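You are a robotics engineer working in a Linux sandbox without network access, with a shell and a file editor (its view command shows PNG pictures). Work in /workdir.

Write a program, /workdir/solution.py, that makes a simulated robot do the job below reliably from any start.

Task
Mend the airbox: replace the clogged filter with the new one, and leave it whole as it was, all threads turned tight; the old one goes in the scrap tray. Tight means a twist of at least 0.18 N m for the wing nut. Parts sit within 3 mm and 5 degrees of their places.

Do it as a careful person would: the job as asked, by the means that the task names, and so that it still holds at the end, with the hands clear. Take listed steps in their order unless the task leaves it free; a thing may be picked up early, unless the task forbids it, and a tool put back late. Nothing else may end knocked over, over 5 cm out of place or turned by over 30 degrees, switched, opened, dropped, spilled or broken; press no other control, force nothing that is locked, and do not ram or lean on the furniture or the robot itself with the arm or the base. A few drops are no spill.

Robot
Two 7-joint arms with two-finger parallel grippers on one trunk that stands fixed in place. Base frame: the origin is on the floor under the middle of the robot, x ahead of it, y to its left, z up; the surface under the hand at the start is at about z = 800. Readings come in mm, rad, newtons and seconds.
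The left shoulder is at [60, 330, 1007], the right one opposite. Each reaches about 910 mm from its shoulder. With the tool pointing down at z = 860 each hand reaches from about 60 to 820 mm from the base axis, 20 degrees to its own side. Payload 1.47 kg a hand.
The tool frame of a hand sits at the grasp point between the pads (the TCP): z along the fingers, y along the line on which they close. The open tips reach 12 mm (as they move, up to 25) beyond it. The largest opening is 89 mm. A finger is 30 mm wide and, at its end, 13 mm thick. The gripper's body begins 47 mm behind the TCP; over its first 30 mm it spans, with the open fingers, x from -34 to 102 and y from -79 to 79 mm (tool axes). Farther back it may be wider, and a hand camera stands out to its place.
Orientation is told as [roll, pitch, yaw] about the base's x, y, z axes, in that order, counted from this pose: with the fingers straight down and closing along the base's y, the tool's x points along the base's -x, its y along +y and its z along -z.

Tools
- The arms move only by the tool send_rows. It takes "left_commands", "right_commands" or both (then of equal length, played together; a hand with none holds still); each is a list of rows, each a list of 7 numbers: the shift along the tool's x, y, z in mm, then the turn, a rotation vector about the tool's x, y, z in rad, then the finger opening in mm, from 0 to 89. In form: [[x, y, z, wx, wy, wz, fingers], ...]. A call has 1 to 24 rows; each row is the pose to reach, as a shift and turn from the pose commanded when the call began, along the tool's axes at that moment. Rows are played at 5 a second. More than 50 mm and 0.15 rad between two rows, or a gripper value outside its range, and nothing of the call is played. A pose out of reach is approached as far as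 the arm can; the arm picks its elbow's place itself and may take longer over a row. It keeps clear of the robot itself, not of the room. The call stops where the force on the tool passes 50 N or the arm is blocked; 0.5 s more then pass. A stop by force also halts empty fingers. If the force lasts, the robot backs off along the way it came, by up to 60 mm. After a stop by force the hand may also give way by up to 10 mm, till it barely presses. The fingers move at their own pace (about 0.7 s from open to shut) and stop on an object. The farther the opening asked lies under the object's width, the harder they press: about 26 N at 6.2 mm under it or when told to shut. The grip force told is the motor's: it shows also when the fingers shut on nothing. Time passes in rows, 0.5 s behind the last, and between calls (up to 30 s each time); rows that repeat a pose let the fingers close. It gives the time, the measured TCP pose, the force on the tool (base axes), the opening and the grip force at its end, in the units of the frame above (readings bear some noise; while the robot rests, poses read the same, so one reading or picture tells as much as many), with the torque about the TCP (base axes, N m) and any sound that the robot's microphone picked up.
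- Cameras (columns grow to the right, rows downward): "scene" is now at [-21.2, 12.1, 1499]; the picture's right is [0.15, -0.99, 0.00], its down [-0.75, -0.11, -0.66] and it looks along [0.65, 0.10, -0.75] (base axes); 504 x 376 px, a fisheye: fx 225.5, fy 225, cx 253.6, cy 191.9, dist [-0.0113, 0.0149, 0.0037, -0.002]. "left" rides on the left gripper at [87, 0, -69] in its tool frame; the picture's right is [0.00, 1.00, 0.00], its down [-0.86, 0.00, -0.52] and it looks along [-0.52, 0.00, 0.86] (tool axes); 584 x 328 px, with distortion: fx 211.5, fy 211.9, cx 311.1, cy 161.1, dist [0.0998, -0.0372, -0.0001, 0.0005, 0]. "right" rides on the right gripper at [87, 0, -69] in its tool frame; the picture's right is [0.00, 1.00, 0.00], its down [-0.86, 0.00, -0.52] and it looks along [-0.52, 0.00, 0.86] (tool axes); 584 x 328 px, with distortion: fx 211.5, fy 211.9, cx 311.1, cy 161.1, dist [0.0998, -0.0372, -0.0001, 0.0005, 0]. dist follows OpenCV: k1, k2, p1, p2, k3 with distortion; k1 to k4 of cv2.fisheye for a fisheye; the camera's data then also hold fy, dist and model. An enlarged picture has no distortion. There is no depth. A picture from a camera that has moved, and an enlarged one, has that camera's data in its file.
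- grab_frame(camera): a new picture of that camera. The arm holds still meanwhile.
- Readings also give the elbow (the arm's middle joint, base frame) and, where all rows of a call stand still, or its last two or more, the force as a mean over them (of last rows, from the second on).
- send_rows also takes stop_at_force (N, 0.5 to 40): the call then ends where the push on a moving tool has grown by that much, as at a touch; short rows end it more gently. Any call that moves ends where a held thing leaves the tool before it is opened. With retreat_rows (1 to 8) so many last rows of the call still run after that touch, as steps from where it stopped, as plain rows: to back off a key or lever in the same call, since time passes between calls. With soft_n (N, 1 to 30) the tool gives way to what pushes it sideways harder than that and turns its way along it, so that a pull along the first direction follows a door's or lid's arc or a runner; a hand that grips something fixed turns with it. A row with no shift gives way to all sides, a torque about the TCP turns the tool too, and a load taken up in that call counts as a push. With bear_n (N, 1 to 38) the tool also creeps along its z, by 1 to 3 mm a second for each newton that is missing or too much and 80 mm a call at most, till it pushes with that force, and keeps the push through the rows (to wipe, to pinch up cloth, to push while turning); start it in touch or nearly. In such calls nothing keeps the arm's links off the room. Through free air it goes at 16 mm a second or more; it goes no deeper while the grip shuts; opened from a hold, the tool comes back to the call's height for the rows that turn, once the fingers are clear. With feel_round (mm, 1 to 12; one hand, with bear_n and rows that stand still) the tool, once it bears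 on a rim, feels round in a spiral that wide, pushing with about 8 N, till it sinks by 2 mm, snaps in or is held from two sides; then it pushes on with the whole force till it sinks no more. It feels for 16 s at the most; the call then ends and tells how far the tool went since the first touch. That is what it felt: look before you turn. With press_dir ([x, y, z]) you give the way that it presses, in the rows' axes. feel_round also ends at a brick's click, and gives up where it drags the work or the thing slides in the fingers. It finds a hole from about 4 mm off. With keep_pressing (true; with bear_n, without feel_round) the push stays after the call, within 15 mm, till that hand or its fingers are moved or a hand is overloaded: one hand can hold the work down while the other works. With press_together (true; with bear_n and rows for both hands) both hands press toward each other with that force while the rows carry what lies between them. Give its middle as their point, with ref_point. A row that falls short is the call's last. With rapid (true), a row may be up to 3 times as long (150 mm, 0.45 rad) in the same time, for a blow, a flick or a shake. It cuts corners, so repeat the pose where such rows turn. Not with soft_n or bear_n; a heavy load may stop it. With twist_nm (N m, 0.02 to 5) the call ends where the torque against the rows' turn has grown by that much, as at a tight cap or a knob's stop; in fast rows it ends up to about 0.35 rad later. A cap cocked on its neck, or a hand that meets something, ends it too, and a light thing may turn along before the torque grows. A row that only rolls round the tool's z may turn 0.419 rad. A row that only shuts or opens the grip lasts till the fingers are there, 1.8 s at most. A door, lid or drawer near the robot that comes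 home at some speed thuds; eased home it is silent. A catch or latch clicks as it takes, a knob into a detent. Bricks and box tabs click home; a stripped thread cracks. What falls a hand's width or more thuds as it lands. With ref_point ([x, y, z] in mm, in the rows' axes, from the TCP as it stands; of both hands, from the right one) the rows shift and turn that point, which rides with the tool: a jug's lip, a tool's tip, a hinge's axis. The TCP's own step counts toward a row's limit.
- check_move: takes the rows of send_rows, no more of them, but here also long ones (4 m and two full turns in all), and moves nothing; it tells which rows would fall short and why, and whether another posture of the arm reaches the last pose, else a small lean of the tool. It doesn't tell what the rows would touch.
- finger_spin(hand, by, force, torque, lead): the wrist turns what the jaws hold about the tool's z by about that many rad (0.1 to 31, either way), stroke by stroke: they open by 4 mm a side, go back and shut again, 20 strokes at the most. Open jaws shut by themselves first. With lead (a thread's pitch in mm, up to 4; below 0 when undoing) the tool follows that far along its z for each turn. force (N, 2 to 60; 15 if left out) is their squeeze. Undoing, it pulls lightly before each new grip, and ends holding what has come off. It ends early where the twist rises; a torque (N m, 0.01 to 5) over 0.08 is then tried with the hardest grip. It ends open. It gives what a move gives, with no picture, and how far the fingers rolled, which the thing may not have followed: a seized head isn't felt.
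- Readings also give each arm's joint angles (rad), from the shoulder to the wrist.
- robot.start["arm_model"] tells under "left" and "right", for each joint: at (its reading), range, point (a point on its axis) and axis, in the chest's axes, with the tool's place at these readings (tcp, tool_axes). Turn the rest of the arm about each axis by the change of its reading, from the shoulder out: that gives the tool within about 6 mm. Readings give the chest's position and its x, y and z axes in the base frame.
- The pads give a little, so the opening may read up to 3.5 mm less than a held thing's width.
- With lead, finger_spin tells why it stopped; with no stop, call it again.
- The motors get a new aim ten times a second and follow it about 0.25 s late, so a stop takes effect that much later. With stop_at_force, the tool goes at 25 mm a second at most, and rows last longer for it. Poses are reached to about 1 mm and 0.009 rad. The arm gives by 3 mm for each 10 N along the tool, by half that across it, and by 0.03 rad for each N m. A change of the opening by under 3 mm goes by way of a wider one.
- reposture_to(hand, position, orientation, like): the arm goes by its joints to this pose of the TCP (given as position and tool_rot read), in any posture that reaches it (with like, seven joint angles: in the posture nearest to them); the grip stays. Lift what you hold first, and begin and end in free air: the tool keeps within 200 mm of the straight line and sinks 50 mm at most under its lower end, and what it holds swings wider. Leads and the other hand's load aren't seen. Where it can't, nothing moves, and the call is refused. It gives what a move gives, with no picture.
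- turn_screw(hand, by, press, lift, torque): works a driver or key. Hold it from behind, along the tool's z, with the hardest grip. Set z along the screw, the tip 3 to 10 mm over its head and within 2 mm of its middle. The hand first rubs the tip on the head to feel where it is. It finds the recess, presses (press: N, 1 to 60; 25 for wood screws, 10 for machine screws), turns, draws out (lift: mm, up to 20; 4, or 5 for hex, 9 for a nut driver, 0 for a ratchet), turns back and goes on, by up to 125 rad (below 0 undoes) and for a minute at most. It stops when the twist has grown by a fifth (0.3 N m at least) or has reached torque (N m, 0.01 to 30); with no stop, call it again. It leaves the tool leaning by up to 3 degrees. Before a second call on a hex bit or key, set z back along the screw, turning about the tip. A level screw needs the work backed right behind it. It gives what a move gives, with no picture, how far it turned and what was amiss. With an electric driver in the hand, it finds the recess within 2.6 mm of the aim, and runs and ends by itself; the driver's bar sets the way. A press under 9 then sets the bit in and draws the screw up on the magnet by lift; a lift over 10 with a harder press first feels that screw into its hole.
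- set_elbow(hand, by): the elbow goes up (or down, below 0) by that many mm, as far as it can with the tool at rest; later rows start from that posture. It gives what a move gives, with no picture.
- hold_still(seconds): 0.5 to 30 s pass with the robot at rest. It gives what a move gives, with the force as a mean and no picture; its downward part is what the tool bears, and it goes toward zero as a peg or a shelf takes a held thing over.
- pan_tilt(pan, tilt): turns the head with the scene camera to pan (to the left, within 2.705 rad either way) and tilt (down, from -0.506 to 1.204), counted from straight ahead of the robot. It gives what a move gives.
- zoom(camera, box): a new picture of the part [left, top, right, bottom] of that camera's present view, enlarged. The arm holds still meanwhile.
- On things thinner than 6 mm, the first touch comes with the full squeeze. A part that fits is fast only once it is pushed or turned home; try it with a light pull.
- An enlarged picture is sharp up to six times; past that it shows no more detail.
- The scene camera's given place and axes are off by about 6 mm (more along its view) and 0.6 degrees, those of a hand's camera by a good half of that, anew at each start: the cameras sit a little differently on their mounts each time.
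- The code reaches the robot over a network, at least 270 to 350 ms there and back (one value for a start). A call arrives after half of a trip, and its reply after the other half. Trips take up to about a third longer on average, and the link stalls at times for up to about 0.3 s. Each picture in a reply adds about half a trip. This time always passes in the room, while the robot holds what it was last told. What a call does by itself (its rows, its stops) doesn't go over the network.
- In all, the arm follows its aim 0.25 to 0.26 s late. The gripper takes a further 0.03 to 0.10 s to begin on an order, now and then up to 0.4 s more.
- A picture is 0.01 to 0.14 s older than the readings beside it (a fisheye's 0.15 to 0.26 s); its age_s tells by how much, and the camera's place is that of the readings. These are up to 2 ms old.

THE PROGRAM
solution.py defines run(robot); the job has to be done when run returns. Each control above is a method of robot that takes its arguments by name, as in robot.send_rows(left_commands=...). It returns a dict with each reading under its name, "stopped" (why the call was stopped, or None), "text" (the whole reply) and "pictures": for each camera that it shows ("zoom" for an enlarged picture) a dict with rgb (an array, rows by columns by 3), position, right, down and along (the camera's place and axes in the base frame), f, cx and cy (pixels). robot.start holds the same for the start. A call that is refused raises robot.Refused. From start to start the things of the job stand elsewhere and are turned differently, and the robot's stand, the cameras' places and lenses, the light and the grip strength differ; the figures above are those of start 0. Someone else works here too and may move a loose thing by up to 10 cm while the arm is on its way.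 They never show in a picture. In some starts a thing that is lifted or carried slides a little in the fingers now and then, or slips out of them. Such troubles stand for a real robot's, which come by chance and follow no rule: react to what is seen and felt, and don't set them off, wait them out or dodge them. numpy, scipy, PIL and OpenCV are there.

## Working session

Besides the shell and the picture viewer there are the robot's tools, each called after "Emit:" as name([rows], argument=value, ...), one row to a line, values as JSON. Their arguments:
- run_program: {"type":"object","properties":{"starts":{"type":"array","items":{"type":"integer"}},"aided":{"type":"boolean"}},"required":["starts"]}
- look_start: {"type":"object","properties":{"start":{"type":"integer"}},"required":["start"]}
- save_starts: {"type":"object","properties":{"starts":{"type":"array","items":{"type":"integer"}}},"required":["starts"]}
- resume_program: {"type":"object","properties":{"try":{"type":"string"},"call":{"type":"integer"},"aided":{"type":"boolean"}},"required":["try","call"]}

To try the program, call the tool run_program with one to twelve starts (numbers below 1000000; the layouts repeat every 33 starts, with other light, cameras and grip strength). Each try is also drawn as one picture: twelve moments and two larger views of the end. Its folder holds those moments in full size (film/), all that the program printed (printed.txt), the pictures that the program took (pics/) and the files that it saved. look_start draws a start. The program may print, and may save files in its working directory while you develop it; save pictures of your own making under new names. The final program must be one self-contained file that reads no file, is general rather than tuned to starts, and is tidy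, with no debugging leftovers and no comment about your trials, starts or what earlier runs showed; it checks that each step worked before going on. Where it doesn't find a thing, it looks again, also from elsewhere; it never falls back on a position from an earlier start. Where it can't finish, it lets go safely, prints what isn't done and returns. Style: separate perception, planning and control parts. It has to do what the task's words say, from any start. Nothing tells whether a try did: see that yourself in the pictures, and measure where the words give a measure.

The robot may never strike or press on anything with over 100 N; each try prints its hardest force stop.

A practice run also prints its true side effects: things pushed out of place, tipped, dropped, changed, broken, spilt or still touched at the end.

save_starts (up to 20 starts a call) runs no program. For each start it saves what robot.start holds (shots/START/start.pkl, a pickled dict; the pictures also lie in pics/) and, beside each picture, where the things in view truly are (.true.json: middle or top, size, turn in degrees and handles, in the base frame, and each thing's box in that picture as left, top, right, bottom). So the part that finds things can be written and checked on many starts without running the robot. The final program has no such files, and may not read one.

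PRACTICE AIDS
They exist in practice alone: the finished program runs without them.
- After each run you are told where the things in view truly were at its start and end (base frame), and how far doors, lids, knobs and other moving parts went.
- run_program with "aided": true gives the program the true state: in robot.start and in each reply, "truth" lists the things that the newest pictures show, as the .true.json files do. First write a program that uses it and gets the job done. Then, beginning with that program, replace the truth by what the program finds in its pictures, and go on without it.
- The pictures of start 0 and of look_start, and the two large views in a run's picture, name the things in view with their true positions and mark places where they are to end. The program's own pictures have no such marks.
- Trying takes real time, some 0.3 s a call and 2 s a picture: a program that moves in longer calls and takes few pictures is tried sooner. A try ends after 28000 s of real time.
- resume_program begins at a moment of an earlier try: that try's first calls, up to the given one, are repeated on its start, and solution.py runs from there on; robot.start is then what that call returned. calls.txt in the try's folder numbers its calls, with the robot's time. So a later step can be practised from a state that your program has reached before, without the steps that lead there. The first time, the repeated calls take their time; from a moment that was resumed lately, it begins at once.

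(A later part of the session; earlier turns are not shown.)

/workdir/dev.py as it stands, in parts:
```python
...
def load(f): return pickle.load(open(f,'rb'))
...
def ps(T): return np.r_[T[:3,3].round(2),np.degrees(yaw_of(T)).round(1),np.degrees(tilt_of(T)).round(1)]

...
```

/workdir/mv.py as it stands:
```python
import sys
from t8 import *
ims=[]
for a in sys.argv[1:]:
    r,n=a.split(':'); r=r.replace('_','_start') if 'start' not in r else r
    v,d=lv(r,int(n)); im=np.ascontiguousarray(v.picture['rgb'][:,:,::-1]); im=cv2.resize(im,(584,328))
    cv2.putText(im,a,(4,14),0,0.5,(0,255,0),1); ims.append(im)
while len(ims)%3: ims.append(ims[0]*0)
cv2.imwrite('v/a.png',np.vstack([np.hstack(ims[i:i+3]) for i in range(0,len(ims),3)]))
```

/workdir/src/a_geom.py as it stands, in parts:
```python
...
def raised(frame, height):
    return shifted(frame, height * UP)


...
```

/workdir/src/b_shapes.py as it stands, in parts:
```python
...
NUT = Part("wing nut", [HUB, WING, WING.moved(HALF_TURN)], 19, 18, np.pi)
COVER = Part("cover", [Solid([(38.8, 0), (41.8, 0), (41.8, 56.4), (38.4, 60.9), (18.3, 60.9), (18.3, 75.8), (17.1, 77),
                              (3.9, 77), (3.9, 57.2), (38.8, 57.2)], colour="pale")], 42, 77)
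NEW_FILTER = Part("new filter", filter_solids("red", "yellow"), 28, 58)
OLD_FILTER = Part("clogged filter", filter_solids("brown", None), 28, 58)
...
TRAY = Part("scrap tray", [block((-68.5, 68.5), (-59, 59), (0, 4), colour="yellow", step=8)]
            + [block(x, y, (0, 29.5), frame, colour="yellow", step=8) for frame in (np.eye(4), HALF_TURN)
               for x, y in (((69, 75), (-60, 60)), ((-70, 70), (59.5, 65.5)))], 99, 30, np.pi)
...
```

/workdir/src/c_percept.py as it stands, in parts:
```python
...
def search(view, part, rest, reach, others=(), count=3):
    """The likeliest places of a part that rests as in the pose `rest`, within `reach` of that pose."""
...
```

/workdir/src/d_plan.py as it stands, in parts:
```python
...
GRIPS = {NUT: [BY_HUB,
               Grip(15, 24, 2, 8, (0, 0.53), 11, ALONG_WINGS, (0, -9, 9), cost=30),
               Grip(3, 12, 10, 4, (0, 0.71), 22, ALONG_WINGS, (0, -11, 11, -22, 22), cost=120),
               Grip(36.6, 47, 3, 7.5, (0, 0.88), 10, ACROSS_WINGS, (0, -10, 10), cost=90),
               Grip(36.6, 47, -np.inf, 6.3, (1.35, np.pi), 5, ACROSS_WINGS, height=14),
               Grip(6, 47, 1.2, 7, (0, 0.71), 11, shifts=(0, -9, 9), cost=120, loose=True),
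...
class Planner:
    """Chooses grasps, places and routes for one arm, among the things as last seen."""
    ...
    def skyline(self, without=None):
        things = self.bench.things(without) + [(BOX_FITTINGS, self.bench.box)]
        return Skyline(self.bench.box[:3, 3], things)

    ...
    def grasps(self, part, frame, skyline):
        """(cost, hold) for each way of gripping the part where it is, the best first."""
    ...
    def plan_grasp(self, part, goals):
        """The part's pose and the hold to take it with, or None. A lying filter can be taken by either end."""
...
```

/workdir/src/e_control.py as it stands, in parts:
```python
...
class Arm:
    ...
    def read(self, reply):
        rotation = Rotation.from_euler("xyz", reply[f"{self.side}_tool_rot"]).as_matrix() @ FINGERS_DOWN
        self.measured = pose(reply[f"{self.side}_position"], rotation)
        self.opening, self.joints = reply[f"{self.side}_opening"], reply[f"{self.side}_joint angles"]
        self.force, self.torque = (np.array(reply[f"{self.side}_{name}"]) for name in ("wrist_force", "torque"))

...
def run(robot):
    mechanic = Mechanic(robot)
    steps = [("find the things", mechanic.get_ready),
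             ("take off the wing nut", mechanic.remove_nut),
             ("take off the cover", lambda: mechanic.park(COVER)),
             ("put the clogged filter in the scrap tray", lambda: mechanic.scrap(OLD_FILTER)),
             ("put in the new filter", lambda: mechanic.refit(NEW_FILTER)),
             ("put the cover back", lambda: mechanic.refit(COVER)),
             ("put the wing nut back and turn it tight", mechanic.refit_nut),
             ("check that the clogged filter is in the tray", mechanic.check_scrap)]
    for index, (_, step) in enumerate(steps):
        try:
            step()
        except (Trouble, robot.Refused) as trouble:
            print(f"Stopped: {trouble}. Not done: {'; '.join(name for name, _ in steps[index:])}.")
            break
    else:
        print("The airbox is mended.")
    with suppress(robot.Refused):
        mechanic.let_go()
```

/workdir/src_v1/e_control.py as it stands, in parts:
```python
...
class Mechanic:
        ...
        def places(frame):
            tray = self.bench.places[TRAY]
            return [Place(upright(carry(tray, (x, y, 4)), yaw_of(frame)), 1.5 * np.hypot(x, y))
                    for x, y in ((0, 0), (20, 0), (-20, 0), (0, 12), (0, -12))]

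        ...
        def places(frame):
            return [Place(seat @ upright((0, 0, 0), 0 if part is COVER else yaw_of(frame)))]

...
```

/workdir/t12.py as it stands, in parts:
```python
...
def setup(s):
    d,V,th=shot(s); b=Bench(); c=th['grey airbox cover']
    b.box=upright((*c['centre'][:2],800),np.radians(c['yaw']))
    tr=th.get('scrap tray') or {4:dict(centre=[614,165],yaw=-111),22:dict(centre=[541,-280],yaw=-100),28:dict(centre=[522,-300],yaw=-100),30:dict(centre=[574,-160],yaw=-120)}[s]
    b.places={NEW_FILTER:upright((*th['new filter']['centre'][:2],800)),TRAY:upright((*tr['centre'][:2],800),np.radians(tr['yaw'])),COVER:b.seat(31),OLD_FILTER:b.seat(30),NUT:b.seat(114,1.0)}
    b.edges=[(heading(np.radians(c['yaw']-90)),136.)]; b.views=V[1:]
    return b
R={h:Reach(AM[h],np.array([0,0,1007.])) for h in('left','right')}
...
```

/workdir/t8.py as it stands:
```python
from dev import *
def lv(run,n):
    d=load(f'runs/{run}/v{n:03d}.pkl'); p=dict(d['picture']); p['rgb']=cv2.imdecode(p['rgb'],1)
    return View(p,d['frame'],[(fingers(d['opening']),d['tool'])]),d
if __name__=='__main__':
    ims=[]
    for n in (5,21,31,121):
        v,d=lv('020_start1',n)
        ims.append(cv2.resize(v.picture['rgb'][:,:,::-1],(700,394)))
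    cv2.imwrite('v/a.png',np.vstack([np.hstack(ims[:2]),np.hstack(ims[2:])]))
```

Emit:
run_program(starts=[6,4,16,21], aided=true)

```text
start 6: the program ran to its end; ended at 835 s after 339 calls; force stops 0; side effects: none; picture: runs/033_start6/film.png
truly, at the start (base frame, mm): new filter middle [880.0, 203.0, 829.0], turned 177.0 degrees; grey airbox cover middle [651.0, 127.0, 870.0], turned -135.0 degrees; wing nut middle [651.0, 127.0, 917.0], turned -135.0 degrees; scrap tray top [496.0, -27.0, 804.0], turned -121.0 degrees; scrap tray middle [496.0, -27.0, 815.0], turned -121.0 degrees
truly, at the end (base frame, mm): new filter middle [880.0, 203.0, 829.0], turned 177.0 degrees; grey airbox cover middle [704.0, -19.0, 838.0], turned -135.0 degrees; wing nut middle [535.0, 142.0, 809.0], turned -166.0 degrees; clogged filter middle [651.0, 127.0, 859.0], turned -135.0 degrees; scrap tray top [496.0, -27.0, 804.0], turned -121.0 degrees; scrap tray middle [496.0, -27.0, 815.0], turned -121.0 degrees
truly, parts that move: gear selector star turns from 0 (shut) to 216 (open) degrees: 0 at the start, 0 to 0 on the way, 0 at the end; right carton flap turns from 0 (shut) to 190 (open) degrees: -0 at the start, -0 to -0 on the way, -0 at the end; crankshaft turns from 0 (shut) to 360 (open) degrees: 0 at the start, 0 to 0 on the way, 0 at the end; main shaft turns from 0 (shut) to 360 (open) degrees: 0 at the start, 0 to 0 on the way, 0 at the end
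Stopped can't set the wing nut down

start 4: the program ran to its end; ended at 1883 s after 518 calls; force stops 1, the hardest at 50 N; side effects: af nut on the floor; picture: runs/033_start4/film.png
truly, at the start (base frame, mm): new filter middle [622.0, 446.0, 829.0], turned -112.0 degrees; grey airbox cover middle [520.0, 350.0, 870.0], turned -90.0 degrees; wing nut middle [520.0, 350.0, 917.0], turned -90.0 degrees; scrap tray top [614.0, 165.0, 804.0], turned -111.0 degrees
truly, at the end (base frame, mm): new filter middle [622.0, 446.0, 829.0], turned -112.0 degrees; grey airbox cover middle [520.0, 350.0, 870.0], turned -90.0 degrees; wing nut middle [236.0, 279.0, 7.0], turned -50.0 degrees; scrap tray top [614.0, 165.0, 804.0], turned -111.0 degrees; scrap tray middle [614.0, 165.0, 815.0], turned -111.0 degrees
truly, parts that move: gear selector star turns from 0 (shut) to 216 (open) degrees: 0 at the start, 0 to 0 on the way, 0 at the end; crankshaft turns from 0 (shut) to 360 (open) degrees: 0 at the start, 0 to 0 on the way, 0 at the end; right carton flap turns from 0 (shut) to 190 (open) degrees: -0 at the start, -0 to -0 on the way, -0 at the end; main shaft turns from 0 (shut) to 360 (open) degrees: 0 at the start, 0 to 0 on the way, 0 at the end; left carton flap turns from 0 (shut) to 190 (open) degrees: -0 at the start, -0 to -0 on the way, -0 at the end
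Stopped can't find the wing nut

start 16: the program ran to its end; ended at 389 s after 167 calls; force stops 0; side effects: none; picture: runs/033_start16/film.png
truly, at the start (base frame, mm): new filter middle [640.0, 24.0, 829.0], turned 112.0 degrees; grey airbox cover middle [544.0, -49.0, 870.0], turned -135.0 degrees; wing nut middle [544.0, -49.0, 917.0], turned -135.0 degrees; scrap tray top [471.0, -204.0, 804.0], turned -102.0 degrees; scrap tray middle [471.0, -204.0, 815.0], turned -102.0 degrees
truly, at the end (base frame, mm): new filter middle [640.0, 24.0, 829.0], turned 112.0 degrees; grey airbox cover middle [687.0, -132.0, 838.0], turned -135.0 degrees; wing nut middle [560.0, -119.0, 811.0], turned 139.0 degrees; clogged filter middle [545.0, -50.0, 859.0], turned -135.0 degrees; scrap tray top [471.0, -204.0, 804.0], turned -102.0 degrees; scrap tray middle [471.0, -204.0, 815.0], turned -102.0 degrees; cover bolt middle [714.0, -403.0, 938.0], turned -135.0 degrees; cover bolt middle [815.0, -310.0, 938.0], turned -135.0 degrees
truly, parts that move: gear selector star turns from 0 (shut) to 216 (open) degrees: 0 at the start, 0 to 0 on the way, 0 at the end; crankshaft turns from 0 (shut) to 360 (open) degrees: 0 at the start, 0 to 0 on the way, 0 at the end; main shaft turns from 0 (shut) to 360 (open) degrees: 0 at the start, 0 to 0 on the way, 0 at the end; right carton flap turns from 0 (shut) to 190 (open) degrees: -0 at the start, -0 to -0 on the way, -0 at the end
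Stopped no way to take the wing nut

start 21: the program ran to its end; ended at 1385 s after 371 calls; force stops 0; side effects: af nut on the floor; picture: runs/033_start21/film.png
truly, at the start (base frame, mm): new filter middle [670.0, 91.0, 829.0], turned -14.0 degrees; grey airbox cover middle [544.0, 21.0, 870.0], turned -135.0 degrees; wing nut middle [544.0, 21.0, 917.0], turned -135.0 degrees; scrap tray top [460.0, -187.0, 804.0], turned -113.0 degrees; scrap tray middle [460.0, -187.0, 815.0], turned -113.0 degrees
truly, at the end (base frame, mm): new filter middle [670.0, 91.0, 829.0], turned -14.0 degrees; grey airbox cover middle [544.0, 21.0, 870.0], turned -135.0 degrees; wing nut middle [251.0, 113.0, 7.0], turned 121.0 degrees; scrap tray top [460.0, -187.0, 804.0], turned -113.0 degrees; scrap tray middle [460.0, -187.0, 815.0], turned -113.0 degrees
truly, parts that move: gear selector star turns from 0 (shut) to 216 (open) degrees: 0 at the start, 0 to 0 on the way, 0 at the end; crankshaft turns from 0 (shut) to 360 (open) degrees: 0 at the start, 0 to 0 on the way, 0 at the end; main shaft turns from 0 (shut) to 360 (open) degrees: 0 at the start, 0 to 0 on the way, 0 at the end; right carton flap turns from 0 (shut) to 190 (open) degrees: -0 at the start, -0 to -0 on the way, -0 at the end; left carton flap turns from 0 (shut) to 190 (open) degrees: -0 at the start, -0 to -0 on the way, -0 at the end
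Stopped can't find the wing nut
```

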